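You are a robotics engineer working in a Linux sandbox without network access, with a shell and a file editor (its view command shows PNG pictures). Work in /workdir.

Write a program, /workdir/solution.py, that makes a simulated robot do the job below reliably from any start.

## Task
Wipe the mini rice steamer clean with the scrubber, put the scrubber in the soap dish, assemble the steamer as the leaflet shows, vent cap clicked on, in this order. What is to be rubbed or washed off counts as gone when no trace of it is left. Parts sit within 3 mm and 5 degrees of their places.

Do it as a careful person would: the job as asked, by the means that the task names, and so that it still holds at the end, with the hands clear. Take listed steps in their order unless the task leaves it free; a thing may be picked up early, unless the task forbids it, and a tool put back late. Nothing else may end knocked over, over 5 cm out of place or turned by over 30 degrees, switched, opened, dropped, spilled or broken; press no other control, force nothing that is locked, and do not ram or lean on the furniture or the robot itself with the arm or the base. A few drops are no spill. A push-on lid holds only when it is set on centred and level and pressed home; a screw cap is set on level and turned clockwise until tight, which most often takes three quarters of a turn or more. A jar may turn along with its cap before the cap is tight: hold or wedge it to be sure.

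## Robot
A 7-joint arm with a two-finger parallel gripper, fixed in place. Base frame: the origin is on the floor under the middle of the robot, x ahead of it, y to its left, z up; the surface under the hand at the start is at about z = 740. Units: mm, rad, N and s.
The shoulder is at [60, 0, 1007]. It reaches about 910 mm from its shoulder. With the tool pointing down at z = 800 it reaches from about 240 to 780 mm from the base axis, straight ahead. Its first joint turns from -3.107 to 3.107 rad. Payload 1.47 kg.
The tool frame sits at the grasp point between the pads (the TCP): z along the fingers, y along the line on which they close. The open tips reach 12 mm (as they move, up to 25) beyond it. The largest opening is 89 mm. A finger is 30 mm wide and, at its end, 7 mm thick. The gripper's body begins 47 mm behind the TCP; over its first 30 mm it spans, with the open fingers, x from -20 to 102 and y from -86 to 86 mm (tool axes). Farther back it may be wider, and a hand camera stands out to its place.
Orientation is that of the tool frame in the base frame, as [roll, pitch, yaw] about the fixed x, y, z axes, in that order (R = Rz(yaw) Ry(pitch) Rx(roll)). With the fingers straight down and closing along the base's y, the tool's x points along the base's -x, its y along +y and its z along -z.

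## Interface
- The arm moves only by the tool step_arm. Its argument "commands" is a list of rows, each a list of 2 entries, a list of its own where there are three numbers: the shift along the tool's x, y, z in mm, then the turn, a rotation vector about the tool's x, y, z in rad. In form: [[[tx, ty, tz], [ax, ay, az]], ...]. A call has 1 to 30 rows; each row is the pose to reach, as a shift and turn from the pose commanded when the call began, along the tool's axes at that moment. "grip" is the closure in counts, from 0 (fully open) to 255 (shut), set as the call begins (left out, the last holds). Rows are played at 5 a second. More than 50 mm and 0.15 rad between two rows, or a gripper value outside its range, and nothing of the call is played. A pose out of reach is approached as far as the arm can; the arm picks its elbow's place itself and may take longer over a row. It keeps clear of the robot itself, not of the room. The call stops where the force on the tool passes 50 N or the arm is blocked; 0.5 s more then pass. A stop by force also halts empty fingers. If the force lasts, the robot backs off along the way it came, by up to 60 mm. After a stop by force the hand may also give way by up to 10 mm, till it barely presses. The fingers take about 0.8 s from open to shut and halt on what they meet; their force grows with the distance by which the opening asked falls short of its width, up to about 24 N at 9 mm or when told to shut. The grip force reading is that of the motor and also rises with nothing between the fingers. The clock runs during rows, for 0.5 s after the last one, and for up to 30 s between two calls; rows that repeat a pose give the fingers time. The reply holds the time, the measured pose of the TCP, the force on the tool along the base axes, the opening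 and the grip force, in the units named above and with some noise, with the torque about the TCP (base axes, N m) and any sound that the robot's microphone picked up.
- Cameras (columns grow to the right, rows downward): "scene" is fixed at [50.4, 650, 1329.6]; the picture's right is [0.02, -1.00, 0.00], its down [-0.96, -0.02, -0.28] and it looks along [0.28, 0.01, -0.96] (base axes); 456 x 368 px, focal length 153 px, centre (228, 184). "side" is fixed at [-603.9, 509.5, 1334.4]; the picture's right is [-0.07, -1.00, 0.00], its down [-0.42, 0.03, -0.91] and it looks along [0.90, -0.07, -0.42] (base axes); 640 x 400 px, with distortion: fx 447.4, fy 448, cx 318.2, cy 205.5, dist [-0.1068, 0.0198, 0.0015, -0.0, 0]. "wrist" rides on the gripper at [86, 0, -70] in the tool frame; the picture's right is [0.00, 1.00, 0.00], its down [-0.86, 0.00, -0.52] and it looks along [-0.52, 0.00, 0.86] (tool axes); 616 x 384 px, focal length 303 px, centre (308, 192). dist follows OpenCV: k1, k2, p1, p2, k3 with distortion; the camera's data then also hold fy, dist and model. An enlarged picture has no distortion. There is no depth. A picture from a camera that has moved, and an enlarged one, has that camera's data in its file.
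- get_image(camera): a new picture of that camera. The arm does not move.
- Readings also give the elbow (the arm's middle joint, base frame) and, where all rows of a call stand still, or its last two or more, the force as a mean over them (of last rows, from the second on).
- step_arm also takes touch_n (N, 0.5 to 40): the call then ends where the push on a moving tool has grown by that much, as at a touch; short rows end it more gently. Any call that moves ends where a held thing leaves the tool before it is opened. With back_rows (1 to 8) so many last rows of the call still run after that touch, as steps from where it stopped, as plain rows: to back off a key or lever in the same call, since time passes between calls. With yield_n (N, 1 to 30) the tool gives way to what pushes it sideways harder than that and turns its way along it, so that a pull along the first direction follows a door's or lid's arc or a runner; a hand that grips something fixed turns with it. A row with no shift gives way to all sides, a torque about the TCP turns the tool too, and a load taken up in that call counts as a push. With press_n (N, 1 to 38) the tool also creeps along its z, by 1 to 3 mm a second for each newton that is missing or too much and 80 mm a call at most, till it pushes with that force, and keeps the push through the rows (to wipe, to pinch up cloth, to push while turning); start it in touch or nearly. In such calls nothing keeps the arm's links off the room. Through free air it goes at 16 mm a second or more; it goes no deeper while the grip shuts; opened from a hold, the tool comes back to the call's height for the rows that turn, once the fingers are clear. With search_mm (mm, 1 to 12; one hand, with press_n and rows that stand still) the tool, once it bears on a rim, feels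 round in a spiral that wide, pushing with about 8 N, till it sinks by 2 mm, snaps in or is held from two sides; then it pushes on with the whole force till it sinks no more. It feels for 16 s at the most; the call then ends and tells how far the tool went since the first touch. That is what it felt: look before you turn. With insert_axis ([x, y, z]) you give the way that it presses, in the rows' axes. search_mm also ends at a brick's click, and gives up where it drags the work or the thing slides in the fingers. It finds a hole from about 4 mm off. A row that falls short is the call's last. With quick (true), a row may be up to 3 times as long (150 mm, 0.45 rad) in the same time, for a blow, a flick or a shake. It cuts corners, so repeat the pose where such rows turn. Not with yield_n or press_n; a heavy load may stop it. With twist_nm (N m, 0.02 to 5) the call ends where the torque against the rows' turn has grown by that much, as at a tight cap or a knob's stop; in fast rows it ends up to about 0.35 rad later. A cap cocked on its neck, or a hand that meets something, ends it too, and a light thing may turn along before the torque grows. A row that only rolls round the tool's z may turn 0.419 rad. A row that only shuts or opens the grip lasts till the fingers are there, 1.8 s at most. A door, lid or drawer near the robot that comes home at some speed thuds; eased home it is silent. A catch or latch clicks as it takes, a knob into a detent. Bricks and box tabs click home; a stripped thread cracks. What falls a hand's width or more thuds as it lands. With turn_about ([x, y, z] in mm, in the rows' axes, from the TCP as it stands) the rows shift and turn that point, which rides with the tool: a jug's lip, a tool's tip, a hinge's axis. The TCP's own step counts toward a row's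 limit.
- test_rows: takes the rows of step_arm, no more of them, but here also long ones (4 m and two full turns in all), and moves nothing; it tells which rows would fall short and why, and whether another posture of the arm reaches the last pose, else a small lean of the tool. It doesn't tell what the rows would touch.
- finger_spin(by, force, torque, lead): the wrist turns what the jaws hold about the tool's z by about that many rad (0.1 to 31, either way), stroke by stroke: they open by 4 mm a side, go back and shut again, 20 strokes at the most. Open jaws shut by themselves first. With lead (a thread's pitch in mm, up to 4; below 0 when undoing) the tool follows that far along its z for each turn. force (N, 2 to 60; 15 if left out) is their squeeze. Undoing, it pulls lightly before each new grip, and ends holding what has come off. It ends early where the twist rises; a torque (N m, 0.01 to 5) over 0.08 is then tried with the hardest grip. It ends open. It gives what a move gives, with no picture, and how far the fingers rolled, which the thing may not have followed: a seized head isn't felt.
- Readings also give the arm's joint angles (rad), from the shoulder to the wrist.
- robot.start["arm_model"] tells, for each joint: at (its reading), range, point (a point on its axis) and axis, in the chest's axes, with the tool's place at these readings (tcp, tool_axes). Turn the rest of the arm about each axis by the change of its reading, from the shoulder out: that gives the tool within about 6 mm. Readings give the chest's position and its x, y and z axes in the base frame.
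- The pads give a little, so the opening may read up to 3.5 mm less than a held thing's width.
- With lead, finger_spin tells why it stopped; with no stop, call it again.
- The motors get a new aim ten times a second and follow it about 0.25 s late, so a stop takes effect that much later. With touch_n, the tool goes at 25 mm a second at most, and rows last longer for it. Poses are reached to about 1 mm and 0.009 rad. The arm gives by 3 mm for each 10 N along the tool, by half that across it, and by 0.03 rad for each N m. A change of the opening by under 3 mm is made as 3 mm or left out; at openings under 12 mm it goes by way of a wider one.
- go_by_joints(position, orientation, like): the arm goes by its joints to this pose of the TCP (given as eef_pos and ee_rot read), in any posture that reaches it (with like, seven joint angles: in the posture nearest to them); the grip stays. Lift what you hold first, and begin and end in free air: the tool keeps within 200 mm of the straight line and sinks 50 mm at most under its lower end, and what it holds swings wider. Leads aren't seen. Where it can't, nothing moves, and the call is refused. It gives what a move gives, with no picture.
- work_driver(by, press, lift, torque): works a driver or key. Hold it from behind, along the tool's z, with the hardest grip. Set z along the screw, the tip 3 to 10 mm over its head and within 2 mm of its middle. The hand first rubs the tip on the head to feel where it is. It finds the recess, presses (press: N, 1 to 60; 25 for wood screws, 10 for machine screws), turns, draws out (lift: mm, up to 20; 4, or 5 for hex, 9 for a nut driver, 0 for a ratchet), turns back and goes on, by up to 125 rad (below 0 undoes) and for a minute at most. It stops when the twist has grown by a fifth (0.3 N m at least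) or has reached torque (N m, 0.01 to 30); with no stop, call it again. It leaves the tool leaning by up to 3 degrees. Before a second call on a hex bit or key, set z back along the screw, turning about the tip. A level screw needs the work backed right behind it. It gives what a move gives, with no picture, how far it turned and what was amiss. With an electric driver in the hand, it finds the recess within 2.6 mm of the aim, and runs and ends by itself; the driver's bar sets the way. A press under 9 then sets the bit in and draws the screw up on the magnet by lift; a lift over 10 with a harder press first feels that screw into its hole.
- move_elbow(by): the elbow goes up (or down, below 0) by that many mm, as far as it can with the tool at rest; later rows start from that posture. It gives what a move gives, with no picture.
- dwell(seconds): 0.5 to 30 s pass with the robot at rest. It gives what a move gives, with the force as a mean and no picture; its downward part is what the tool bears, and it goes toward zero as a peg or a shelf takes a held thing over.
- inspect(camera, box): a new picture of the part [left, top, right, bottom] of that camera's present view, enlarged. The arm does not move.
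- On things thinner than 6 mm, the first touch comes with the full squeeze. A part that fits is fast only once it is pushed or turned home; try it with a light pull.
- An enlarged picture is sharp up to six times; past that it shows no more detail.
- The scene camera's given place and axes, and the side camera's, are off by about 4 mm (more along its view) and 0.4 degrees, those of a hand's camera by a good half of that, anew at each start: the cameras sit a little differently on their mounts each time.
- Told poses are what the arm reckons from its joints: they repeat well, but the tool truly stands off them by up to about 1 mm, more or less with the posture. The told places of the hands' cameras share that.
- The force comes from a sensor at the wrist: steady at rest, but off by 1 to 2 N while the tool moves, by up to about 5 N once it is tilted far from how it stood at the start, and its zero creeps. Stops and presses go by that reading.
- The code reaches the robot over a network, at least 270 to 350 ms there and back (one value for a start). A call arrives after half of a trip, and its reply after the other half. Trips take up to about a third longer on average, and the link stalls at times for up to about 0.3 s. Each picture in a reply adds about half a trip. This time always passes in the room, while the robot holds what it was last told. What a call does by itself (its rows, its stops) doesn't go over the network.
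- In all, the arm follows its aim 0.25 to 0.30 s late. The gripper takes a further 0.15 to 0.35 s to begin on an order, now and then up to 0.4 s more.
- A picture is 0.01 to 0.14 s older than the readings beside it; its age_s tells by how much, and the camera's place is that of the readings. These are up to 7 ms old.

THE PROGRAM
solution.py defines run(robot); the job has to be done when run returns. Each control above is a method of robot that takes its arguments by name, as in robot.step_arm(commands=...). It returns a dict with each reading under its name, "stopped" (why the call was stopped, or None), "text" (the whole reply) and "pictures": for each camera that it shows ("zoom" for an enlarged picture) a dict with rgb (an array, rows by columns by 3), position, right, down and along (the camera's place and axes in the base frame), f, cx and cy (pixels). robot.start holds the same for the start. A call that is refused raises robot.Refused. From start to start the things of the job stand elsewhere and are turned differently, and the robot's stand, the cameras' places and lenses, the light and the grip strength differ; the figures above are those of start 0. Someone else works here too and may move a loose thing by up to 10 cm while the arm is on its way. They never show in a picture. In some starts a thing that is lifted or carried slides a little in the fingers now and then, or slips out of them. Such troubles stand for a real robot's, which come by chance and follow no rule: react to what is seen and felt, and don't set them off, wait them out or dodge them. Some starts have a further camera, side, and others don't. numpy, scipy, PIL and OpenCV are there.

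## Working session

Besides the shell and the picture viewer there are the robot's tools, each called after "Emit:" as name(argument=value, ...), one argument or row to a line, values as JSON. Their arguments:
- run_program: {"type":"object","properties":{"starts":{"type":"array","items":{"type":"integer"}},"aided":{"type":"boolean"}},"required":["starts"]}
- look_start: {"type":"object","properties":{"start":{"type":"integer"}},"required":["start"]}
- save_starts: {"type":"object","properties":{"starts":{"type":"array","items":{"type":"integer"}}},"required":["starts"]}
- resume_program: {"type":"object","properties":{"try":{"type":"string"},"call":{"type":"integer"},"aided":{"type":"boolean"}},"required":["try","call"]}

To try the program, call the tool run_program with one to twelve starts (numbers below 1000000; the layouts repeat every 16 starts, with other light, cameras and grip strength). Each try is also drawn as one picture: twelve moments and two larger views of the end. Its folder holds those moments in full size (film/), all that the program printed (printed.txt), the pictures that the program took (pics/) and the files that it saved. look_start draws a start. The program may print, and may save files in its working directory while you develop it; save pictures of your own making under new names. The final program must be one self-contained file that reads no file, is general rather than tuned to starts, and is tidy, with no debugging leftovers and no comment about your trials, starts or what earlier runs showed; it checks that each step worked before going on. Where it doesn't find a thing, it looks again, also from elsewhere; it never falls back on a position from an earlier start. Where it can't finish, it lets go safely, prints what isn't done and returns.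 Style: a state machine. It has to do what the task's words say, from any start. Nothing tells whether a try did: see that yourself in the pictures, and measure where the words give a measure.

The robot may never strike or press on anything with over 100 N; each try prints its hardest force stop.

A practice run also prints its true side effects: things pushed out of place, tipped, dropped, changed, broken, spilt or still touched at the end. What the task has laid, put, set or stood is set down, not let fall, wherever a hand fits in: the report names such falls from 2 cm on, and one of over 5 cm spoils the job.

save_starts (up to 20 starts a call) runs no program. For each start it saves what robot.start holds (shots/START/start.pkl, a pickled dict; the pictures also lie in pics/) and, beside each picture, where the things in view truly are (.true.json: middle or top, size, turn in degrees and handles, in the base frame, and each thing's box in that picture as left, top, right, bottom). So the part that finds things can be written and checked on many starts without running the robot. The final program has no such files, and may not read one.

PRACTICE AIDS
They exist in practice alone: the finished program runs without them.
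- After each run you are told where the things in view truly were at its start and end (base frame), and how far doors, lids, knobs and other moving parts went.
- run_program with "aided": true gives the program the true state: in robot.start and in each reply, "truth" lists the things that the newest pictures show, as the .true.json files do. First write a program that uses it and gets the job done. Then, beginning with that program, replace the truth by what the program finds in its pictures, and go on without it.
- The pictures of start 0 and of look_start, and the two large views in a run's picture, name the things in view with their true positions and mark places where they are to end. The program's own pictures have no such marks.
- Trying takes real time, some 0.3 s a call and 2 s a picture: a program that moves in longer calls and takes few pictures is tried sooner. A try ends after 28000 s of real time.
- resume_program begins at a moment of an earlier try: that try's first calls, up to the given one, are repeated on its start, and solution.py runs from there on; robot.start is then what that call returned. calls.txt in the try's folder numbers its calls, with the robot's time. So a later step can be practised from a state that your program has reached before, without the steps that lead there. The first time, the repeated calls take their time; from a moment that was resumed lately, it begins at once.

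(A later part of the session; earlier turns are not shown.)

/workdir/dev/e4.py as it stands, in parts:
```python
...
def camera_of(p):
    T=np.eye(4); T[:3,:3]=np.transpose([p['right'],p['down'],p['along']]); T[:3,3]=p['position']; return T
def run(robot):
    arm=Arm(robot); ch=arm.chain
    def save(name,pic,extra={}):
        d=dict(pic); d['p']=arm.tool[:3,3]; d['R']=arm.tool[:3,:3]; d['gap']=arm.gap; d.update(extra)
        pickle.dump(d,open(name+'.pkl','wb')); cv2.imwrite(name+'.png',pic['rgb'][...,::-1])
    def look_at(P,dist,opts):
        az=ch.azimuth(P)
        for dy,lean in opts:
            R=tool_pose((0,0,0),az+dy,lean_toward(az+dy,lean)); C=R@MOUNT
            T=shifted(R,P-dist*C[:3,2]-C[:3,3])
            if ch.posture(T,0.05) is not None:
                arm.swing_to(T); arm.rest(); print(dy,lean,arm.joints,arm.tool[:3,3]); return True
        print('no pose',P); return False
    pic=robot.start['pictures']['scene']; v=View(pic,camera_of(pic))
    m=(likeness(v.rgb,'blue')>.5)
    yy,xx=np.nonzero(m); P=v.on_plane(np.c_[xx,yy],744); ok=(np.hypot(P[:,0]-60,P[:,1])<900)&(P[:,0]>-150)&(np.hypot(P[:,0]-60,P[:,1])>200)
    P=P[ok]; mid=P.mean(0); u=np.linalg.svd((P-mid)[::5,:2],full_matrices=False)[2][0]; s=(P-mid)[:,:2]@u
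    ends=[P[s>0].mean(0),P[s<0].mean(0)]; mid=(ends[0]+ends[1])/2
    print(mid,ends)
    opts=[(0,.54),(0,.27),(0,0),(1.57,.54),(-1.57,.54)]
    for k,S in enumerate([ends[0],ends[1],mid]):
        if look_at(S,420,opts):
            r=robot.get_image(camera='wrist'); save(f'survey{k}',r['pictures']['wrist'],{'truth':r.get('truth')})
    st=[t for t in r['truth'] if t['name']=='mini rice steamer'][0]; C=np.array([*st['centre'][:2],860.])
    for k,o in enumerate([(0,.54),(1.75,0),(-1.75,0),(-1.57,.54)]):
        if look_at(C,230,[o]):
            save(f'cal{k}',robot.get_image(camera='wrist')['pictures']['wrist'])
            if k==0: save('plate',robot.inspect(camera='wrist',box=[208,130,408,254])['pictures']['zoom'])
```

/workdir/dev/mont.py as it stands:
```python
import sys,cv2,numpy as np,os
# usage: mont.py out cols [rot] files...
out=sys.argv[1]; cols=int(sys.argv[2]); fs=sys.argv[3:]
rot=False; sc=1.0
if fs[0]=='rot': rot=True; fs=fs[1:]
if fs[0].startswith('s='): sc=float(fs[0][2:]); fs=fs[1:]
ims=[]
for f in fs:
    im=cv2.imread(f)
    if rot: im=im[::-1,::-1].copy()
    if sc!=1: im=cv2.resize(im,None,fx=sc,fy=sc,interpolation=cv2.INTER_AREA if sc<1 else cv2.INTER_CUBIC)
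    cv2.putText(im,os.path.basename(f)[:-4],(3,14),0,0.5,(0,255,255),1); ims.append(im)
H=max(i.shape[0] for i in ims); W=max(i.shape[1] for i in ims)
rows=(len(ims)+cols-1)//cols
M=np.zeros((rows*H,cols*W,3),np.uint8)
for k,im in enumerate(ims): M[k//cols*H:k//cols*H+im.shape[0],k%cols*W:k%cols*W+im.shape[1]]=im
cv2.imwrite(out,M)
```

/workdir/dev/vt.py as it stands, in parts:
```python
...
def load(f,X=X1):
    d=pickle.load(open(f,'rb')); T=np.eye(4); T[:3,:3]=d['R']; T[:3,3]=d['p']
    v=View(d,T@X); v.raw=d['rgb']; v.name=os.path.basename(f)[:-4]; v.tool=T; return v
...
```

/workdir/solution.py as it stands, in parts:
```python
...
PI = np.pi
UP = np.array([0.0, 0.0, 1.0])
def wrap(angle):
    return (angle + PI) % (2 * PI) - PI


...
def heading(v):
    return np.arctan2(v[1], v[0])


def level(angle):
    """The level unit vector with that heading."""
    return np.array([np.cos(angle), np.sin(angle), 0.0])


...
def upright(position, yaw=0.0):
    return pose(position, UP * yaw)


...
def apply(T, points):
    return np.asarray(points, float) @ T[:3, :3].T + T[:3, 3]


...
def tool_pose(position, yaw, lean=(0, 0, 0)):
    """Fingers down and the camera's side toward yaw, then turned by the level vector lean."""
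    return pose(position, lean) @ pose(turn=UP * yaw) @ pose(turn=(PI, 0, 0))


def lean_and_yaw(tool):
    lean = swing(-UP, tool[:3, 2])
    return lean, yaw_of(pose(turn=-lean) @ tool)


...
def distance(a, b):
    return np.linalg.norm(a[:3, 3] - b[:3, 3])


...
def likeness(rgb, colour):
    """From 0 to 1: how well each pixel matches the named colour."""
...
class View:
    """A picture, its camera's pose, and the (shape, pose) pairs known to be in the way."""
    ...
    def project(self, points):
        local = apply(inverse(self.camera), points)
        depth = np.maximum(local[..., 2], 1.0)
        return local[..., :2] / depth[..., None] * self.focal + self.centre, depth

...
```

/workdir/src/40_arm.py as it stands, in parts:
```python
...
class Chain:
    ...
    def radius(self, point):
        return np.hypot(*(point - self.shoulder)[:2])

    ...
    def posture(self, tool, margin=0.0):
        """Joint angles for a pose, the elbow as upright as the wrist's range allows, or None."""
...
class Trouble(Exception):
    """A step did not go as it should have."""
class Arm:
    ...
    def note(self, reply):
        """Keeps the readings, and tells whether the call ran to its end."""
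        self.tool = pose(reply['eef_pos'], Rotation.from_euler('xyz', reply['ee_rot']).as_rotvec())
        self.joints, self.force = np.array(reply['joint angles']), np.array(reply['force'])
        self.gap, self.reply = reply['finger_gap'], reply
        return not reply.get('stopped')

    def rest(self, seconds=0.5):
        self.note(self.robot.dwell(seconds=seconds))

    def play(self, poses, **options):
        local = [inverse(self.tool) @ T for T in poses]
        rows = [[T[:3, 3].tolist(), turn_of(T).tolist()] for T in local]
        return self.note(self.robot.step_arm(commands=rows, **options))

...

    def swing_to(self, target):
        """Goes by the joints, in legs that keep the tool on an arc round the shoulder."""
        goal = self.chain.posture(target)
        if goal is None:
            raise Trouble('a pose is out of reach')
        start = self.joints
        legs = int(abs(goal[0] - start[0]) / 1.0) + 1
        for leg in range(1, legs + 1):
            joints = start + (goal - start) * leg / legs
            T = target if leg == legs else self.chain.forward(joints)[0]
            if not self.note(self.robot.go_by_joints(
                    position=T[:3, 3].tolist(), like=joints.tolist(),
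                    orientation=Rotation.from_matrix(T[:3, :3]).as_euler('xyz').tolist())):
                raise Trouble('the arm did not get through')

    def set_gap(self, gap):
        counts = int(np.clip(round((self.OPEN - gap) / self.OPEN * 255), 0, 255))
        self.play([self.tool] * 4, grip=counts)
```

Emit:
run_program(
  starts=[0,2,3,4,5,6,7,8],
  aided=true,
)

```text
start 0: the program ran to its end; ended at 34 s after 22 calls; force stops 0; side effects: none; picture: runs/007_start0/film.png
truly, at the start (base frame, mm): scrubber middle [350.0, 709.0, 809.0], turned 135.0 degrees; mini rice steamer middle [396.0, 485.0, 812.0], turned -40.0 degrees; wand dish top [257.0, 344.0, 744.0], turned -133.0 degrees; mini steamer pot middle [151.0, 579.0, 787.0], turned 135.0 degrees; steam basket middle [561.0, 122.0, 761.0], turned 134.0 degrees; sealing ring middle [619.0, 320.0, 752.0], turned -46.0 degrees; mini steamer lid middle [205.0, 767.0, 776.0], turned 73.0 degrees; steam valve middle [76.0, 702.0, 754.0], turned 135.0 degrees; drip cup middle [332.0, 267.0, 764.0], turned -31.0 degrees; paddle holder middle [23.0, 644.0, 771.0], turned 30.0 degrees; mini rice paddle middle [722.0, 217.0, 750.0], turned 84.0 degrees; vent cap middle [508.0, 238.0, 757.0], turned 134.0 degrees
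truly, at the end (base frame, mm): scrubber middle [350.0, 709.0, 809.0], turned 135.0 degrees; mini rice steamer middle [396.0, 485.0, 812.0], turned -40.0 degrees; wand dish top [257.0, 344.0, 744.0], turned -133.0 degrees; mini steamer pot middle [151.0, 579.0, 787.0], turned 135.0 degrees; steam basket middle [561.0, 122.0, 761.0], turned 134.0 degrees; sealing ring middle [619.0, 320.0, 752.0], turned -46.0 degrees; mini steamer lid middle [205.0, 767.0, 776.0], turned 73.0 degrees; steam valve middle [76.0, 702.0, 754.0], turned 135.0 degrees; drip cup middle [332.0, 267.0, 764.0], turned -31.0 degrees; paddle holder middle [23.0, 644.0, 771.0], turned 30.0 degrees; mini rice paddle middle [722.0, 217.0, 750.0], turned 84.0 degrees; vent cap middle [508.0, 238.0, 757.0], turned 134.0 degrees; soap dish middle [257.0, 344.0, 747.0], turned -133.0 degrees; dish tray middle [180.0, 685.0, 746.0], turned -45.0 degrees; leaflet middle [684.0, 663.0, 873.0], turned -33.0 degrees; dish tray middle [592.0, 230.0, 746.0], turned -45.0 degrees
[328.57828717 449.18390268 744.        ] [array([104.66525041, 660.38160199, 744.        ]), array([552.49132392, 237.98620337, 744.        ])]
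0 0.54 [ 1.379  0.124  0.129  1.84  -0.023  0.641  0.01 ] [ 102.4  624.6 1059.2]
0 0.54 [ 0.471 -0.257 -0.019  2.255 -0.003  0.607  0.   ] [ 520.3  223.5 1059.7]
0 0.54 [ 1.002 -0.342  0.023  2.334  0.023  0.607 -0.021] [ 311.7  418.1 1059. ]
0 0.54 [ 9.510e-01 -3.700e-02  1.000e-02  2.251e+00  2.000e-03  3.870e-01
 -5.000e-03] [376.8 455.  985.8]
1.75 0 [ 0.977  0.384  0.056  1.485 -0.024  1.269 -1.682] [366.2 498.7 986. ]
-1.75 0 [ 0.915  0.384 -0.009  1.485  0.005  1.271  1.691] [419.8 461.2 985.9]
-1.57 0.54 [ 1.253  0.506 -0.035  1.363 -0.508  1.442  1.936] [366.  506.  985.4]

start 2: the program ran to its end; ended at 37 s after 24 calls; force stops 0; side effects: none; picture: runs/007_start2/film.png
truly, at the start (base frame, mm): scrubber middle [598.0, 208.0, 809.0], turned 90.0 degrees; mini rice steamer middle [522.0, 12.0, 812.0], turned -97.0 degrees; wand dish top [335.0, 10.0, 744.0], turned -90.0 degrees; mini steamer pot middle [365.0, 255.0, 787.0], turned 90.0 degrees; steam basket middle [374.0, -355.0, 761.0], turned 90.0 degrees; sealing ring middle [555.0, -260.0, 752.0], turned 90.0 degrees; mini steamer lid middle [535.0, 351.0, 776.0], turned 28.0 degrees; steam valve middle [398.0, 395.0, 754.0], turned 90.0 degrees; drip cup middle [328.0, -125.0, 764.0], turned 18.0 degrees; paddle holder middle [319.0, 392.0, 771.0], turned -15.0 degrees; mini rice paddle middle [554.0, -400.0, 750.0], turned 39.0 degrees; vent cap middle [417.0, -235.0, 757.0], turned 90.0 degrees
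truly, at the end (base frame, mm): scrubber middle [598.0, 208.0, 809.0], turned 90.0 degrees; mini rice steamer middle [522.0, 12.0, 812.0], turned -97.0 degrees; wand dish top [335.0, 10.0, 744.0], turned -90.0 degrees; mini steamer pot middle [365.0, 255.0, 787.0], turned 90.0 degrees; steam basket middle [374.0, -355.0, 761.0], turned 90.0 degrees; sealing ring middle [555.0, -260.0, 752.0], turned 90.0 degrees; mini steamer lid middle [535.0, 351.0, 776.0], turned 28.0 degrees; steam valve middle [398.0, 395.0, 754.0], turned 90.0 degrees; drip cup middle [328.0, -125.0, 764.0], turned 18.0 degrees; paddle holder middle [319.0, 392.0, 771.0], turned -15.0 degrees; mini rice paddle middle [554.0, -400.0, 750.0], turned 39.0 degrees; vent cap middle [417.0, -235.0, 757.0], turned 90.0 degrees; soap dish middle [335.0, 10.0, 747.0], turned -90.0 degrees; leaflet middle [838.0, 123.0, 873.0], turned -75.0 degrees; dish tray middle [460.0, 310.0, 746.0], turned -90.0 degrees; dish tray middle [472.0, -300.0, 746.0], turned -90.0 degrees
[411.60018106  48.77126635 744.        ] [array([389.49995482, 349.67158393, 744.        ]), array([ 433.70040731, -252.12905123,  744.        ])]
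0 0.54 [ 0.798 -0.497  0.016  2.456  0.017  0.641 -0.014] [ 365.4  324.1 1059.7]
0 0.54 [-0.579 -0.616 -0.012  2.539 -0.012  0.675  0.01 ] [ 404.  -231.4 1059.2]
0 0.54 [ 1.330e-01 -1.021e+00  7.000e-03  2.738e+00  2.000e-03  8.870e-01
  0.000e+00] [ 376.6   43.9 1059.3]
0 0.54 [ 0.051 -0.49  -0.026  2.67  -0.03   0.421  0.019] [485.5  11.2 985.5]
1.75 0 [ 0.124 -0.056 -0.024  2.049 -0.003  1.143 -1.67 ] [515.   44.4 986.3]
-1.75 0 [-0.03  -0.054 -0.016  2.047  0.     1.147  1.676] [516.9 -20.7 986.3]
-1.57 0.54 [ 0.171  0.08   0.182  1.939 -0.536  1.351  2.082] [521.4  48.4 985.8]

start 3: the program ran to its end; ended at 33 s after 22 calls; force stops 0; side effects: none; picture: runs/007_start3/film.png
truly, at the start (base frame, mm): scrubber middle [369.0, 650.0, 809.0], turned 137.0 degrees; mini rice steamer middle [424.0, 438.0, 812.0], turned -45.0 degrees; wand dish top [304.0, 305.0, 744.0], turned 162.0 degrees; mini steamer pot middle [176.0, 511.0, 787.0], turned 137.0 degrees; steam basket middle [580.0, 64.0, 761.0], turned 133.0 degrees; sealing ring middle [649.0, 257.0, 752.0], turned 133.0 degrees; mini steamer lid middle [221.0, 701.0, 776.0], turned 75.0 degrees; steam valve middle [96.0, 630.0, 754.0], turned 137.0 degrees; drip cup middle [400.0, 228.0, 764.0], turned -140.0 degrees; paddle holder middle [45.0, 570.0, 771.0], turned 32.0 degrees; mini rice paddle middle [743.0, 153.0, 750.0], turned 81.0 degrees; vent cap middle [481.0, 131.0, 757.0], turned -14.0 degrees; soap dish middle [304.0, 305.0, 747.0], turned 162.0 degrees
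truly, at the end (base frame, mm): scrubber middle [369.0, 650.0, 809.0], turned 137.0 degrees; mini rice steamer middle [424.0, 438.0, 812.0], turned -45.0 degrees; wand dish top [304.0, 305.0, 744.0], turned 162.0 degrees; mini steamer pot middle [176.0, 511.0, 787.0], turned 137.0 degrees; steam basket middle [580.0, 64.0, 761.0], turned 133.0 degrees; sealing ring middle [649.0, 257.0, 752.0], turned 133.0 degrees; mini steamer lid middle [221.0, 701.0, 776.0], turned 75.0 degrees; steam valve middle [96.0, 630.0, 754.0], turned 137.0 degrees; drip cup middle [400.0, 228.0, 764.0], turned -140.0 degrees; paddle holder middle [45.0, 570.0, 771.0], turned 32.0 degrees; mini rice paddle middle [743.0, 153.0, 750.0], turned 81.0 degrees; vent cap middle [481.0, 131.0, 757.0], turned -14.0 degrees; soap dish middle [304.0, 305.0, 747.0], turned 162.0 degrees; dish tray middle [200.0, 618.0, 746.0], turned -43.0 degrees; leaflet middle [677.0, 740.0, 873.0], turned -43.0 degrees; dish tray middle [615.0, 171.0, 746.0], turned -47.0 degrees
[576.1080026  220.28522637 744.        ] [array([490.46768008, 237.66898555, 744.        ]), array([661.74832513, 202.90146719, 744.        ])]
0 0.54 [ 5.030e-01 -4.570e-01  2.000e-03  2.424e+00  2.000e-03  6.340e-01
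  0.000e+00] [ 459.1  220.2 1059.3]
0 0.54 [ 0.4    0.033 -0.073  1.948  0.007  0.623 -0.005] [ 627.3  191.7 1059.8]
0 0.54 [ 0.431 -0.213 -0.026  2.215 -0.01   0.597  0.01 ] [ 543.5  206.  1059.1]
0 0.54 [ 0.855 -0.103  0.021  2.325  0.009  0.382 -0.003] [401.3 409.7 985.1]
1.75 0 [ 0.904  0.309  0.035  1.59  -0.012  1.243 -1.682] [395.3 453.7 986.4]
-1.75 0 [ 0.85   0.311 -0.038  1.588  0.014  1.243  1.679] [445.8 412.5 986.3]
-1.57 0.54 [ 1.168  0.428 -0.03   1.48  -0.511  1.408  1.957] [396.8 461.6 985.6]

start 4: the program ran to its end; ended at 34 s after 22 calls; force stops 0; side effects: none; picture: runs/007_start4/film.png
truly, at the start (base frame, mm): scrubber middle [338.0, 627.0, 809.0], turned 131.0 degrees; mini rice steamer middle [419.0, 446.0, 812.0], turned -46.0 degrees; wand dish top [342.0, 274.0, 744.0], turned 156.0 degrees; mini steamer pot middle [131.0, 510.0, 787.0], turned 131.0 degrees; steam basket middle [571.0, 83.0, 761.0], turned 135.0 degrees; sealing ring middle [631.0, 278.0, 752.0], turned 135.0 degrees; mini steamer lid middle [196.0, 694.0, 776.0], turned 69.0 degrees; steam valve middle [64.0, 638.0, 754.0], turned 131.0 degrees; drip cup middle [448.0, 158.0, 768.0], turned 35.0 degrees; paddle holder middle [7.0, 583.0, 771.0], turned 26.0 degrees; mini rice paddle middle [730.0, 179.0, 750.0], turned 83.0 degrees; vent cap middle [516.0, 198.0, 757.0], turned 135.0 degrees; soap dish middle [342.0, 274.0, 747.0], turned 156.0 degrees
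truly, at the end (base frame, mm): scrubber middle [338.0, 627.0, 809.0], turned 131.0 degrees; mini rice steamer middle [419.0, 446.0, 812.0], turned -46.0 degrees; wand dish top [342.0, 274.0, 744.0], turned 156.0 degrees; mini steamer pot middle [131.0, 510.0, 787.0], turned 131.0 degrees; steam basket middle [571.0, 83.0, 761.0], turned 135.0 degrees; sealing ring middle [631.0, 278.0, 752.0], turned 135.0 degrees; mini steamer lid middle [196.0, 694.0, 776.0], turned 69.0 degrees; steam valve middle [64.0, 638.0, 754.0], turned 131.0 degrees; drip cup middle [448.0, 158.0, 768.0], turned 35.0 degrees; paddle holder middle [7.0, 583.0, 771.0], turned 26.0 degrees; mini rice paddle middle [730.0, 179.0, 750.0], turned 83.0 degrees; vent cap middle [516.0, 198.0, 757.0], turned 135.0 degrees; soap dish middle [342.0, 274.0, 747.0], turned 156.0 degrees; dish tray middle [167.0, 614.0, 746.0], turned -49.0 degrees; dish tray middle [601.0, 191.0, 746.0], turned -45.0 degrees; leaflet middle [721.0, 698.0, 873.0], turned -52.0 degrees
[422.98754485 416.29911783 744.        ] [array([233.23904456, 608.24947864, 744.        ]), array([612.73604514, 224.34875701, 744.        ])]
0 0.54 [1.244 0.024 0.047 1.958 0.    0.618 0.   ] [ 223.7  573.8 1059.6]
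0 0.54 [ 0.464 -0.093 -0.077  2.091 -0.012  0.6    0.007] [ 580.1  211.6 1059.6]
0 0.54 [ 0.822 -0.243  0.028  2.244  0.017  0.6   -0.014] [ 399.9  388.4 1059.2]
0 0.54 [ 0.834 -0.096  0.059  2.316  0.017  0.382 -0.012] [396.  417.2 985.9]
1.75 0 [ 0.934  0.319  0.017  1.576 -0.003  1.244 -1.688] [390.1 461.7 986.2]
-1.75 0 [ 0.883  0.321 -0.056  1.573  0.017  1.248  1.679] [440.6 421.  986.6]
-1.57 0.54 [ 1.152  0.44   0.01   1.461 -0.529  1.424  1.967] [390.9 468.6 985.6]

start 5: the program ran to its end; ended at 34 s after 23 calls; force stops 0; side effects: none; picture: runs/007_start5/film.png
truly, at the start (base frame, mm): scrubber middle [541.0, 105.0, 809.0], turned 91.0 degrees; mini rice steamer middle [451.0, -85.0, 812.0], turned -92.0 degrees; wand dish top [276.0, -47.0, 744.0], turned -76.0 degrees; mini steamer pot middle [307.0, 149.0, 787.0], turned 91.0 degrees; steam basket middle [327.0, -447.0, 761.0], turned 87.0 degrees; sealing ring middle [513.0, -363.0, 752.0], turned 87.0 degrees; mini steamer lid middle [476.0, 248.0, 776.0], turned 29.0 degrees; steam valve middle [338.0, 290.0, 754.0], turned 91.0 degrees; drip cup middle [296.0, -197.0, 764.0], turned 99.0 degrees; paddle holder middle [260.0, 285.0, 771.0], turned -14.0 degrees; mini rice paddle middle [505.0, -503.0, 750.0], turned 36.0 degrees; vent cap middle [350.0, -333.0, 757.0], turned -126.0 degrees; dish tray middle [401.0, 206.0, 746.0], turned -89.0 degrees
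truly, at the end (base frame, mm): scrubber middle [541.0, 105.0, 809.0], turned 91.0 degrees; mini rice steamer middle [451.0, -85.0, 812.0], turned -92.0 degrees; wand dish top [276.0, -47.0, 744.0], turned -76.0 degrees; mini steamer pot middle [307.0, 149.0, 787.0], turned 91.0 degrees; steam basket middle [327.0, -447.0, 761.0], turned 87.0 degrees; sealing ring middle [513.0, -363.0, 752.0], turned 87.0 degrees; mini steamer lid middle [476.0, 248.0, 776.0], turned 29.0 degrees; steam valve middle [338.0, 290.0, 754.0], turned 91.0 degrees; drip cup middle [296.0, -197.0, 764.0], turned 99.0 degrees; paddle holder middle [260.0, 285.0, 771.0], turned -14.0 degrees; mini rice paddle middle [505.0, -503.0, 750.0], turned 36.0 degrees; vent cap middle [350.0, -333.0, 757.0], turned -126.0 degrees; soap dish middle [276.0, -47.0, 747.0], turned -76.0 degrees; leaflet middle [774.0, -76.0, 873.0], turned -91.0 degrees; dish tray middle [401.0, 206.0, 746.0], turned -89.0 degrees; dish tray middle [428.0, -398.0, 746.0], turned -93.0 degrees
[361.39278975  96.7491484  744.        ] [array([336.42247989, 297.55810938, 744.        ]), array([ 386.36309962, -104.05981259,  744.        ])]
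0 0.54 [ 0.808 -0.792  0.012  2.635  0.01   0.761 -0.01 ] [ 312.2  271.3 1059.6]
0 0.54 [-3.020e-01 -1.082e+00 -2.000e-03  2.758e+00 -1.000e-02  9.270e-01
  1.000e-02] [ 352.   -93.2 1059.3]
0 0.54 [ 0.302 -1.206  0.003  2.794  0.009  1.014 -0.007] [ 327.4   85.5 1059.3]
0 0.54 [-0.209 -0.773 -0.005  2.843 -0.007  0.529  0.007] [415.2 -77.3 985.1]
1.75 0 [-0.12  -0.258 -0.01   2.255  0.     1.147 -1.665] [451.9 -51.7 985.8]
-1.75 0 [-0.347 -0.258  0.044  2.255  0.014  1.147  1.651] [ 438.  -116.1  985.7]
-1.57 0.54 [ 0.133 -0.112  0.023  2.155 -0.515  1.346  2.119] [458.7 -49.  985.1]

start 6: the program crashed; ended at 0 s after 1 calls; force stops 0; side effects: none; picture: runs/007_start6/film.png
truly, at the start (base frame, mm): scrubber middle [546.0, 150.0, 809.0], turned 88.0 degrees; mini rice steamer middle [472.0, -35.0, 812.0], turned -87.0 degrees; wand dish top [280.0, -13.0, 744.0], turned -15.0 degrees; mini steamer pot middle [315.0, 207.0, 787.0], turned 88.0 degrees; steam basket middle [330.0, -398.0, 761.0], turned 85.0 degrees; sealing ring middle [519.0, -319.0, 752.0], turned 85.0 degrees; mini steamer lid middle [489.0, 296.0, 776.0], turned 26.0 degrees; steam valve middle [354.0, 345.0, 754.0], turned 88.0 degrees; drip cup middle [322.0, -233.0, 768.0], turned 52.0 degrees; paddle holder middle [275.0, 345.0, 771.0], turned -17.0 degrees; mini rice paddle middle [507.0, -459.0, 750.0], turned 33.0 degrees; vent cap middle [383.0, -283.0, 757.0], turned 85.0 degrees; soap dish middle [280.0, -13.0, 747.0], turned -15.0 degrees
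truly, at the end (base frame, mm): scrubber middle [546.0, 150.0, 809.0], turned 88.0 degrees; mini rice steamer middle [472.0, -35.0, 812.0], turned -87.0 degrees; wand dish top [280.0, -13.0, 744.0], turned -15.0 degrees; mini steamer pot middle [315.0, 207.0, 787.0], turned 88.0 degrees; steam basket middle [330.0, -398.0, 761.0], turned 85.0 degrees; sealing ring middle [519.0, -319.0, 752.0], turned 85.0 degrees; mini steamer lid middle [489.0, 296.0, 776.0], turned 26.0 degrees; steam valve middle [354.0, 345.0, 754.0], turned 88.0 degrees; drip cup middle [322.0, -233.0, 768.0], turned 52.0 degrees; paddle holder middle [275.0, 345.0, 771.0], turned -17.0 degrees; mini rice paddle middle [507.0, -459.0, 750.0], turned 33.0 degrees; vent cap middle [383.0, -283.0, 757.0], turned 85.0 degrees; soap dish middle [280.0, -13.0, 747.0], turned -15.0 degrees
[409.38462185 105.83750814 744.        ] [array([364.47484725, 319.78581524, 744.        ]), array([ 454.29439644, -108.11079896,  744.        ])]
Traceback (most recent call last):
  File "solution.py", line 656, in run
    if look_at(S,420,opts):
       ~~~~~~~^^^^^^^^^^^^
  File "solution.py", line 646, in look_at
    arm.swing_to(T); arm.rest(); print(dy,lean,arm.joints,arm.tool[:3,3]); return True
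    ~~~~~~~~~~~~^^^
  File "solution.py", line 623, in swing_to
    if not self.note(self.robot.go_by_joints(
                     ~~~~~~~~~~~~~~~~~~~~~~~^
Refused: it found no way there; nothing moved

start 7: the program ran to its end; ended at 38 s after 24 calls; force stops 0; side effects: none; picture: runs/007_start7/film.png
truly, at the start (base frame, mm): scrubber middle [637.0, 195.0, 809.0], turned 88.0 degrees; mini rice steamer middle [514.0, 14.0, 812.0], turned -87.0 degrees; wand dish top [347.0, 52.0, 744.0], turned -94.0 degrees; mini steamer pot middle [406.0, 251.0, 787.0], turned 88.0 degrees; steam basket middle [367.0, -349.0, 761.0], turned 90.0 degrees; sealing ring middle [548.0, -254.0, 752.0], turned 90.0 degrees; mini steamer lid middle [579.0, 341.0, 776.0], turned 26.0 degrees; steam valve middle [444.0, 390.0, 754.0], turned 88.0 degrees; drip cup middle [352.0, -121.0, 764.0], turned 137.0 degrees; paddle holder middle [365.0, 389.0, 771.0], turned -17.0 degrees; mini rice paddle middle [548.0, -394.0, 750.0], turned 39.0 degrees; vent cap middle [395.0, -235.0, 757.0], turned 7.0 degrees; dish tray middle [465.0, -294.0, 746.0], turned -90.0 degrees
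truly, at the end (base frame, mm): scrubber middle [637.0, 195.0, 809.0], turned 88.0 degrees; mini rice steamer middle [514.0, 14.0, 812.0], turned -87.0 degrees; wand dish top [347.0, 52.0, 744.0], turned -94.0 degrees; mini steamer pot middle [406.0, 251.0, 787.0], turned 88.0 degrees; steam basket middle [367.0, -349.0, 761.0], turned 90.0 degrees; sealing ring middle [548.0, -254.0, 752.0], turned 90.0 degrees; mini steamer lid middle [579.0, 341.0, 776.0], turned 26.0 degrees; steam valve middle [444.0, 390.0, 754.0], turned 88.0 degrees; drip cup middle [352.0, -121.0, 764.0], turned 137.0 degrees; paddle holder middle [365.0, 389.0, 771.0], turned -17.0 degrees; mini rice paddle middle [548.0, -394.0, 750.0], turned 39.0 degrees; vent cap middle [395.0, -235.0, 757.0], turned 7.0 degrees; soap dish middle [347.0, 52.0, 747.0], turned -94.0 degrees; dish tray middle [503.0, 303.0, 746.0], turned -92.0 degrees; leaflet middle [842.0, -85.0, 873.0], turned -88.0 degrees; dish tray middle [465.0, -294.0, 746.0], turned -90.0 degrees
[425.95584162  47.44258436 744.        ] [array([428.89257063, 341.91378834, 744.        ]), array([ 423.01911262, -247.02861961,  744.        ])]
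0 0.54 [ 0.726 -0.415  0.019  2.393  0.01   0.623 -0.003] [ 402.7  317.7 1059.6]
0 0.54 [-0.583 -0.658 -0.012  2.562 -0.012  0.7    0.012] [ 393.8 -226.3 1059.4]
0 0.54 [ 1.220e-01 -9.580e-01  7.000e-03  2.716e+00  5.000e-03  8.430e-01
 -2.000e-03] [ 390.9   42.8 1059.1]
0 0.54 [ 0.049 -0.522 -0.019  2.691 -0.024  0.435  0.019] [477.3  13.  985.1]
1.75 0 [ 0.136 -0.079 -0.031  2.072  0.     1.148 -1.677] [507.   46.7 986.5]
-1.75 0 [-0.059 -0.08   0.016  2.073  0.005  1.147  1.672] [509.  -18.4 986.6]
-1.57 0.54 [ 0.134  0.058  0.23   1.967 -0.532  1.353  2.087] [512.6  50.8 985.5]

start 8: the program ran to its end; ended at 31 s after 22 calls; force stops 0; side effects: none; picture: runs/007_start8/film.png
truly, at the start (base frame, mm): scrubber middle [282.0, 625.0, 809.0], turned 127.0 degrees; mini rice steamer middle [353.0, 438.0, 812.0], turned -45.0 degrees; wand dish top [257.0, 283.0, 744.0], turned 46.0 degrees; mini steamer pot middle [67.0, 522.0, 787.0], turned 127.0 degrees; steam basket middle [514.0, 82.0, 761.0], turned 133.0 degrees; sealing ring middle [583.0, 275.0, 752.0], turned 133.0 degrees; mini steamer lid middle [145.0, 701.0, 776.0], turned 65.0 degrees; steam valve middle [10.0, 654.0, 754.0], turned 127.0 degrees; drip cup middle [386.0, 198.0, 768.0], turned -33.0 degrees; paddle holder middle [-51.0, 604.0, 771.0], turned 22.0 degrees; mini rice paddle middle [678.0, 172.0, 750.0], turned 81.0 degrees; vent cap middle [475.0, 198.0, 757.0], turned -49.0 degrees
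truly, at the end (base frame, mm): scrubber middle [282.0, 625.0, 809.0], turned 127.0 degrees; mini rice steamer middle [353.0, 438.0, 812.0], turned -45.0 degrees; wand dish top [257.0, 283.0, 744.0], turned 46.0 degrees; mini steamer pot middle [67.0, 522.0, 787.0], turned 127.0 degrees; steam basket middle [514.0, 82.0, 761.0], turned 133.0 degrees; sealing ring middle [583.0, 275.0, 752.0], turned 133.0 degrees; mini steamer lid middle [145.0, 701.0, 776.0], turned 65.0 degrees; steam valve middle [10.0, 654.0, 754.0], turned 127.0 degrees; drip cup middle [386.0, 198.0, 768.0], turned -33.0 degrees; paddle holder middle [-51.0, 604.0, 771.0], turned 22.0 degrees; mini rice paddle middle [678.0, 172.0, 750.0], turned 81.0 degrees; vent cap middle [475.0, 198.0, 757.0], turned -49.0 degrees; soap dish middle [257.0, 283.0, 747.0], turned 46.0 degrees; dish tray middle [110.0, 623.0, 746.0], turned -53.0 degrees; leaflet middle [600.0, 670.0, 873.0], turned -53.0 degrees; dish tray middle [549.0, 189.0, 746.0], turned -47.0 degrees
[375.00218317 421.1226382  744.        ] [array([563.52500451, 226.14652268, 744.        ]), array([186.47936183, 616.09875372, 744.        ])]
0 0.54 [ 0.436 -0.243 -0.014  2.241  0.     0.604 -0.005] [ 530.8  211.4 1059.5]
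0 0.54 [ 1.18   0.014  0.192  1.97  -0.01   0.621  0.01 ] [ 178.8  580.8 1059.8]
0 0.54 [ 9.320e-01 -3.320e-01 -2.000e-03  2.323e+00 -2.000e-03  6.140e-01
  2.000e-03] [ 353.7  392.5 1059. ]
0 0.54 [ 0.953 -0.25   0.03   2.473  0.012  0.374 -0.005] [332.5 407.5 985.1]
1.75 0 [ 1.021  0.164  0.024  1.785 -0.003  1.192 -1.682] [322.7 451.6 985.8]
-1.75 0 [0.908 0.164 0.012 1.785 0.002 1.192 1.686] [377.  415.5 985.8]
-1.57 0.54 [ 1.244  0.283  0.028  1.682 -0.532  1.379  2.018] [322.7 458.4 984.9]
```

```bash
cd /workdir; python dev/mont.py v/a.png 3 s=0.8 $(for i in 0 2 3 4 8; do ls runs/007_start$i/survey[012].png; done); python - <<'E'
import pickle,numpy as np
for i in (6,7,1,13):
    s=pickle.load(open(f'/workdir/shots/{i}/start.pkl','rb')); print(s['joint angles'],s['elbow'])
print(s['arm_model'])
E
```

```text
[-1.379, -0.895, 0.754, 1.89, 0.606, 1.92, 2.525] [55.9, 208.0, 1220.1]
[-0.632, -0.147, 0.049, 1.735, 0.007, 1.553, 2.555] [69.0, -3.1, 1304.9]
[0.822, -0.239, -0.141, 1.658, -0.033, 1.721, -2.464] [52.0, -19.0, 1304.0]
[-1.571, -0.689, 0.766, 1.707, 0.49, 1.929, 2.393] [97.1, 156.9, 1257.0]
{'at': [-1.57149, -0.6901, 0.7655, 1.70658, 0.49026, 1.92859, 2.39285], 'range': [[-3.05433, 3.05433], [-2.02458, 2.05949], [-3.05433, 3.05433], [-0.05236, 3.15905], [-3.05433, 3.05433], [-1.65806, 3.10669], [-3.05433, 3.05433]], 'point': [[60.0, 0.0, 0.0], [60.0, 0.0, 0.0], [60.1, 186.5, 226.0], [96.5, 157.3, 250.1], [338.8, -18.0, 434.1], [338.8, -18.0, 434.1], [394.4, -69.8, 337.1]], 'axis': [[0.0, 0.0, 1.0], [1.0, -0.0008, 0.0], [0.0005, 0.6366, 0.7712], [0.7214, 0.5338, -0.4411], [0.686, -0.6376, 0.3504], [0.6808, 0.7325, -0.0001], [0.0001, -0.0001, -1.0]], 'slides': [False, False, False, False, False, False, False], 'tcp': [394.5, -69.8, 187.3], 'tool_axes': [[-1.0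, 0.0002, -0.0001], [0.0002, 1.0, -0.0001], [0.0001, -0.0001, -1.0]]}
```

View /workdir/v/a.png

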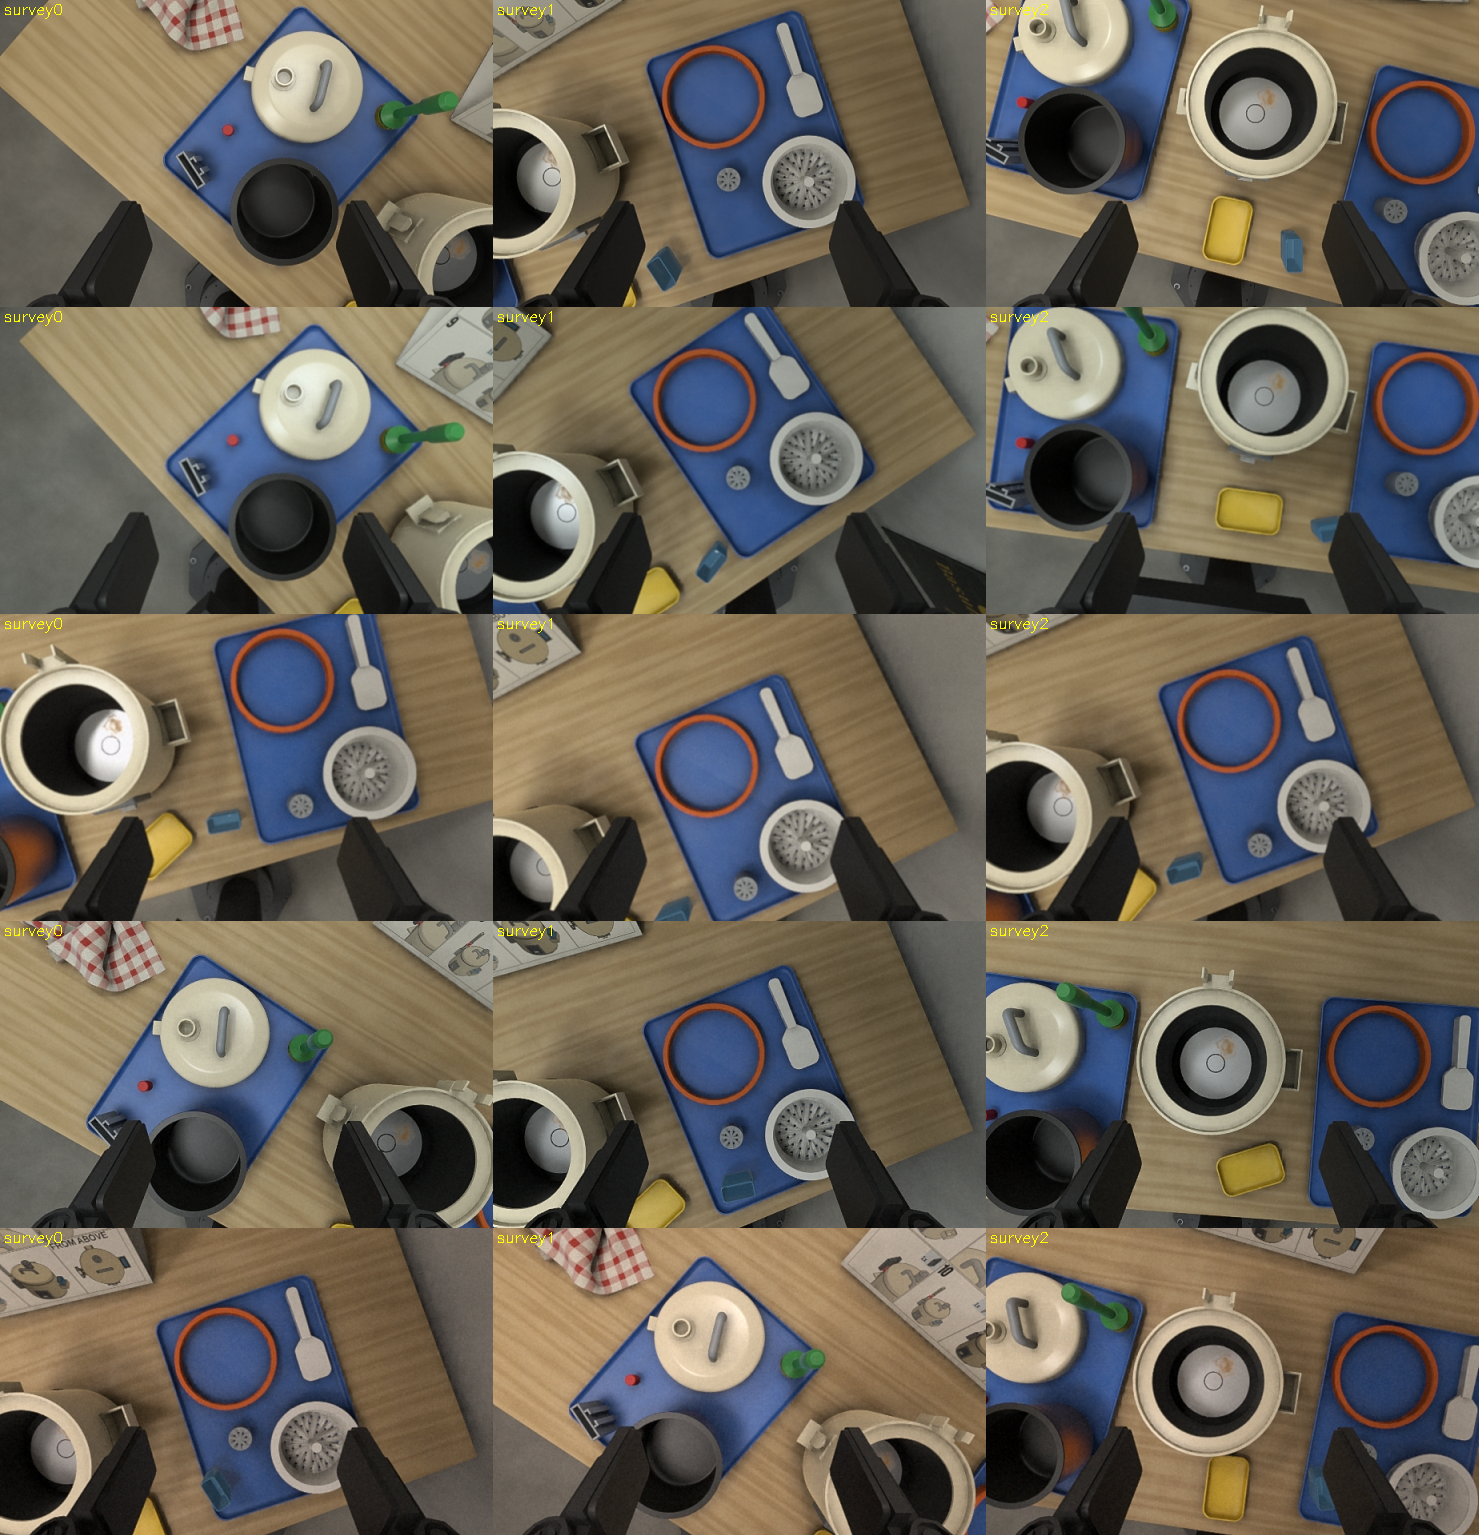

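```bash
cd /workdir; python - <<'E'
s=open('src/40_arm.py').read()
a=s.index('    def swing_to'); b=s.index('    def set_gap')
s=s[:a]+'''    def arc(self, target, joints):
        """Poses that lead round the shoulder to the target, the wrist unwinding on the way."""
        ends = []
        for tool, roll in ((self.tool, self.joints[6]), (target, joints[6])):
            place, (lean, yaw) = tool[:3, 3], lean_and_yaw(tool)
            azimuth = self.chain.azimuth(place)
            ends.append(np.r_[azimuth, self.chain.radius(place), place[2],
                              roll + wrap(azimuth - yaw - roll),
                              apply(upright((0, 0, 0), -azimuth), lean)])
        change = ends[1] - ends[0]
        count = int(max(np.hypot(change[0] * max(ends[0][1], ends[1][1]), np.hypot(*change[1:3])) / 40,
                        (abs(change[0] - change[3]) + abs(change[0]) * np.linalg.norm(ends[0][4:])
                         + np.linalg.norm(change[4:])) / 0.1)) + 1
        poses = []
        for azimuth, radius, z, roll, *lean in ends[0] + np.outer(np.arange(1, count + 1) / count, change):
            place = self.chain.shoulder * [1, 1, 0] + level(azimuth) * radius + UP * z
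            poses.append(tool_pose(place, azimuth - roll, apply(upright((0, 0, 0), azimuth), lean)))
        return poses

    def by_joints(self, target, joints):
        """False where the robot knows no way there."""
        try:
            reply = self.robot.go_by_joints(
                position=target[:3, 3].tolist(), like=joints.tolist(),
                orientation=Rotation.from_matrix(target[:3, :3]).as_euler('xyz').tolist())
        except self.robot.Refused:
            return False
        if not self.note(reply):
            raise Trouble('the arm did not get through')
        return True

    def swing_to(self, target):
        """A long move through free air, which ends in the planned posture."""
        joints = self.chain.posture(target)
        if joints is None:
            raise Trouble('a pose is out of reach')
        if np.abs(joints - self.joints)[:5].max() < 0.9 and self.by_joints(target, joints):
            return
        poses = self.arc(target, joints)
        for first in range(0, len(poses), 20):
            if not self.play(poses[first:first + 20]):
                break
        if not self.by_joints(target, joints) and distance(self.tool, target) > 6:
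            raise Trouble('the arm did not get through')

'''+s[b:]
open('src/40_arm.py','w').write(s)
s=open('dev/e4.py').read()
s=s.replace("m=(likeness(v.rgb,'blue')>.5)","m=(v.rgb[...,2]>1.5*v.rgb[...,0]+5)")
s+='''    if np.hypot(*(C[:2]-[472,-35]))<10:
        for k,(yaw,gap) in enumerate([(0,89),(0,50),(0,15),(1.57,89),(-1.57,15)]):
            for cam in ['side']:
                c=robot.start['pictures'][cam]; P=np.array([380,250,1050.]); h=heading(np.array(c['position'])-P)
                arm.swing_to(tool_pose(P,h+PI+yaw)); arm.set_gap(gap); arm.rest(1)
                u,d=View(c,camera_of(c)).project(P+[0,0,70]); w=130*c['f']/d
                save(f'hand{k}',robot.inspect(camera=cam,box=[int(u[0]-w),int(u[1]-w),int(u[0]+w),int(u[1]+w)])['pictures']['zoom'])
        arm.swing_to(tool_pose((489,296,900),0.5))
        for gap in (89,60,35,12):
            arm.set_gap(gap); arm.rest(1); save(f'fing{gap}',robot.get_image(camera='wrist')['pictures']['wrist'])
'''
open('dev/e4.py','w').write(s)
E
cat src/*.py dev/e4.py > solution.py; python -c "import solution"
```

```text
(no output)
```

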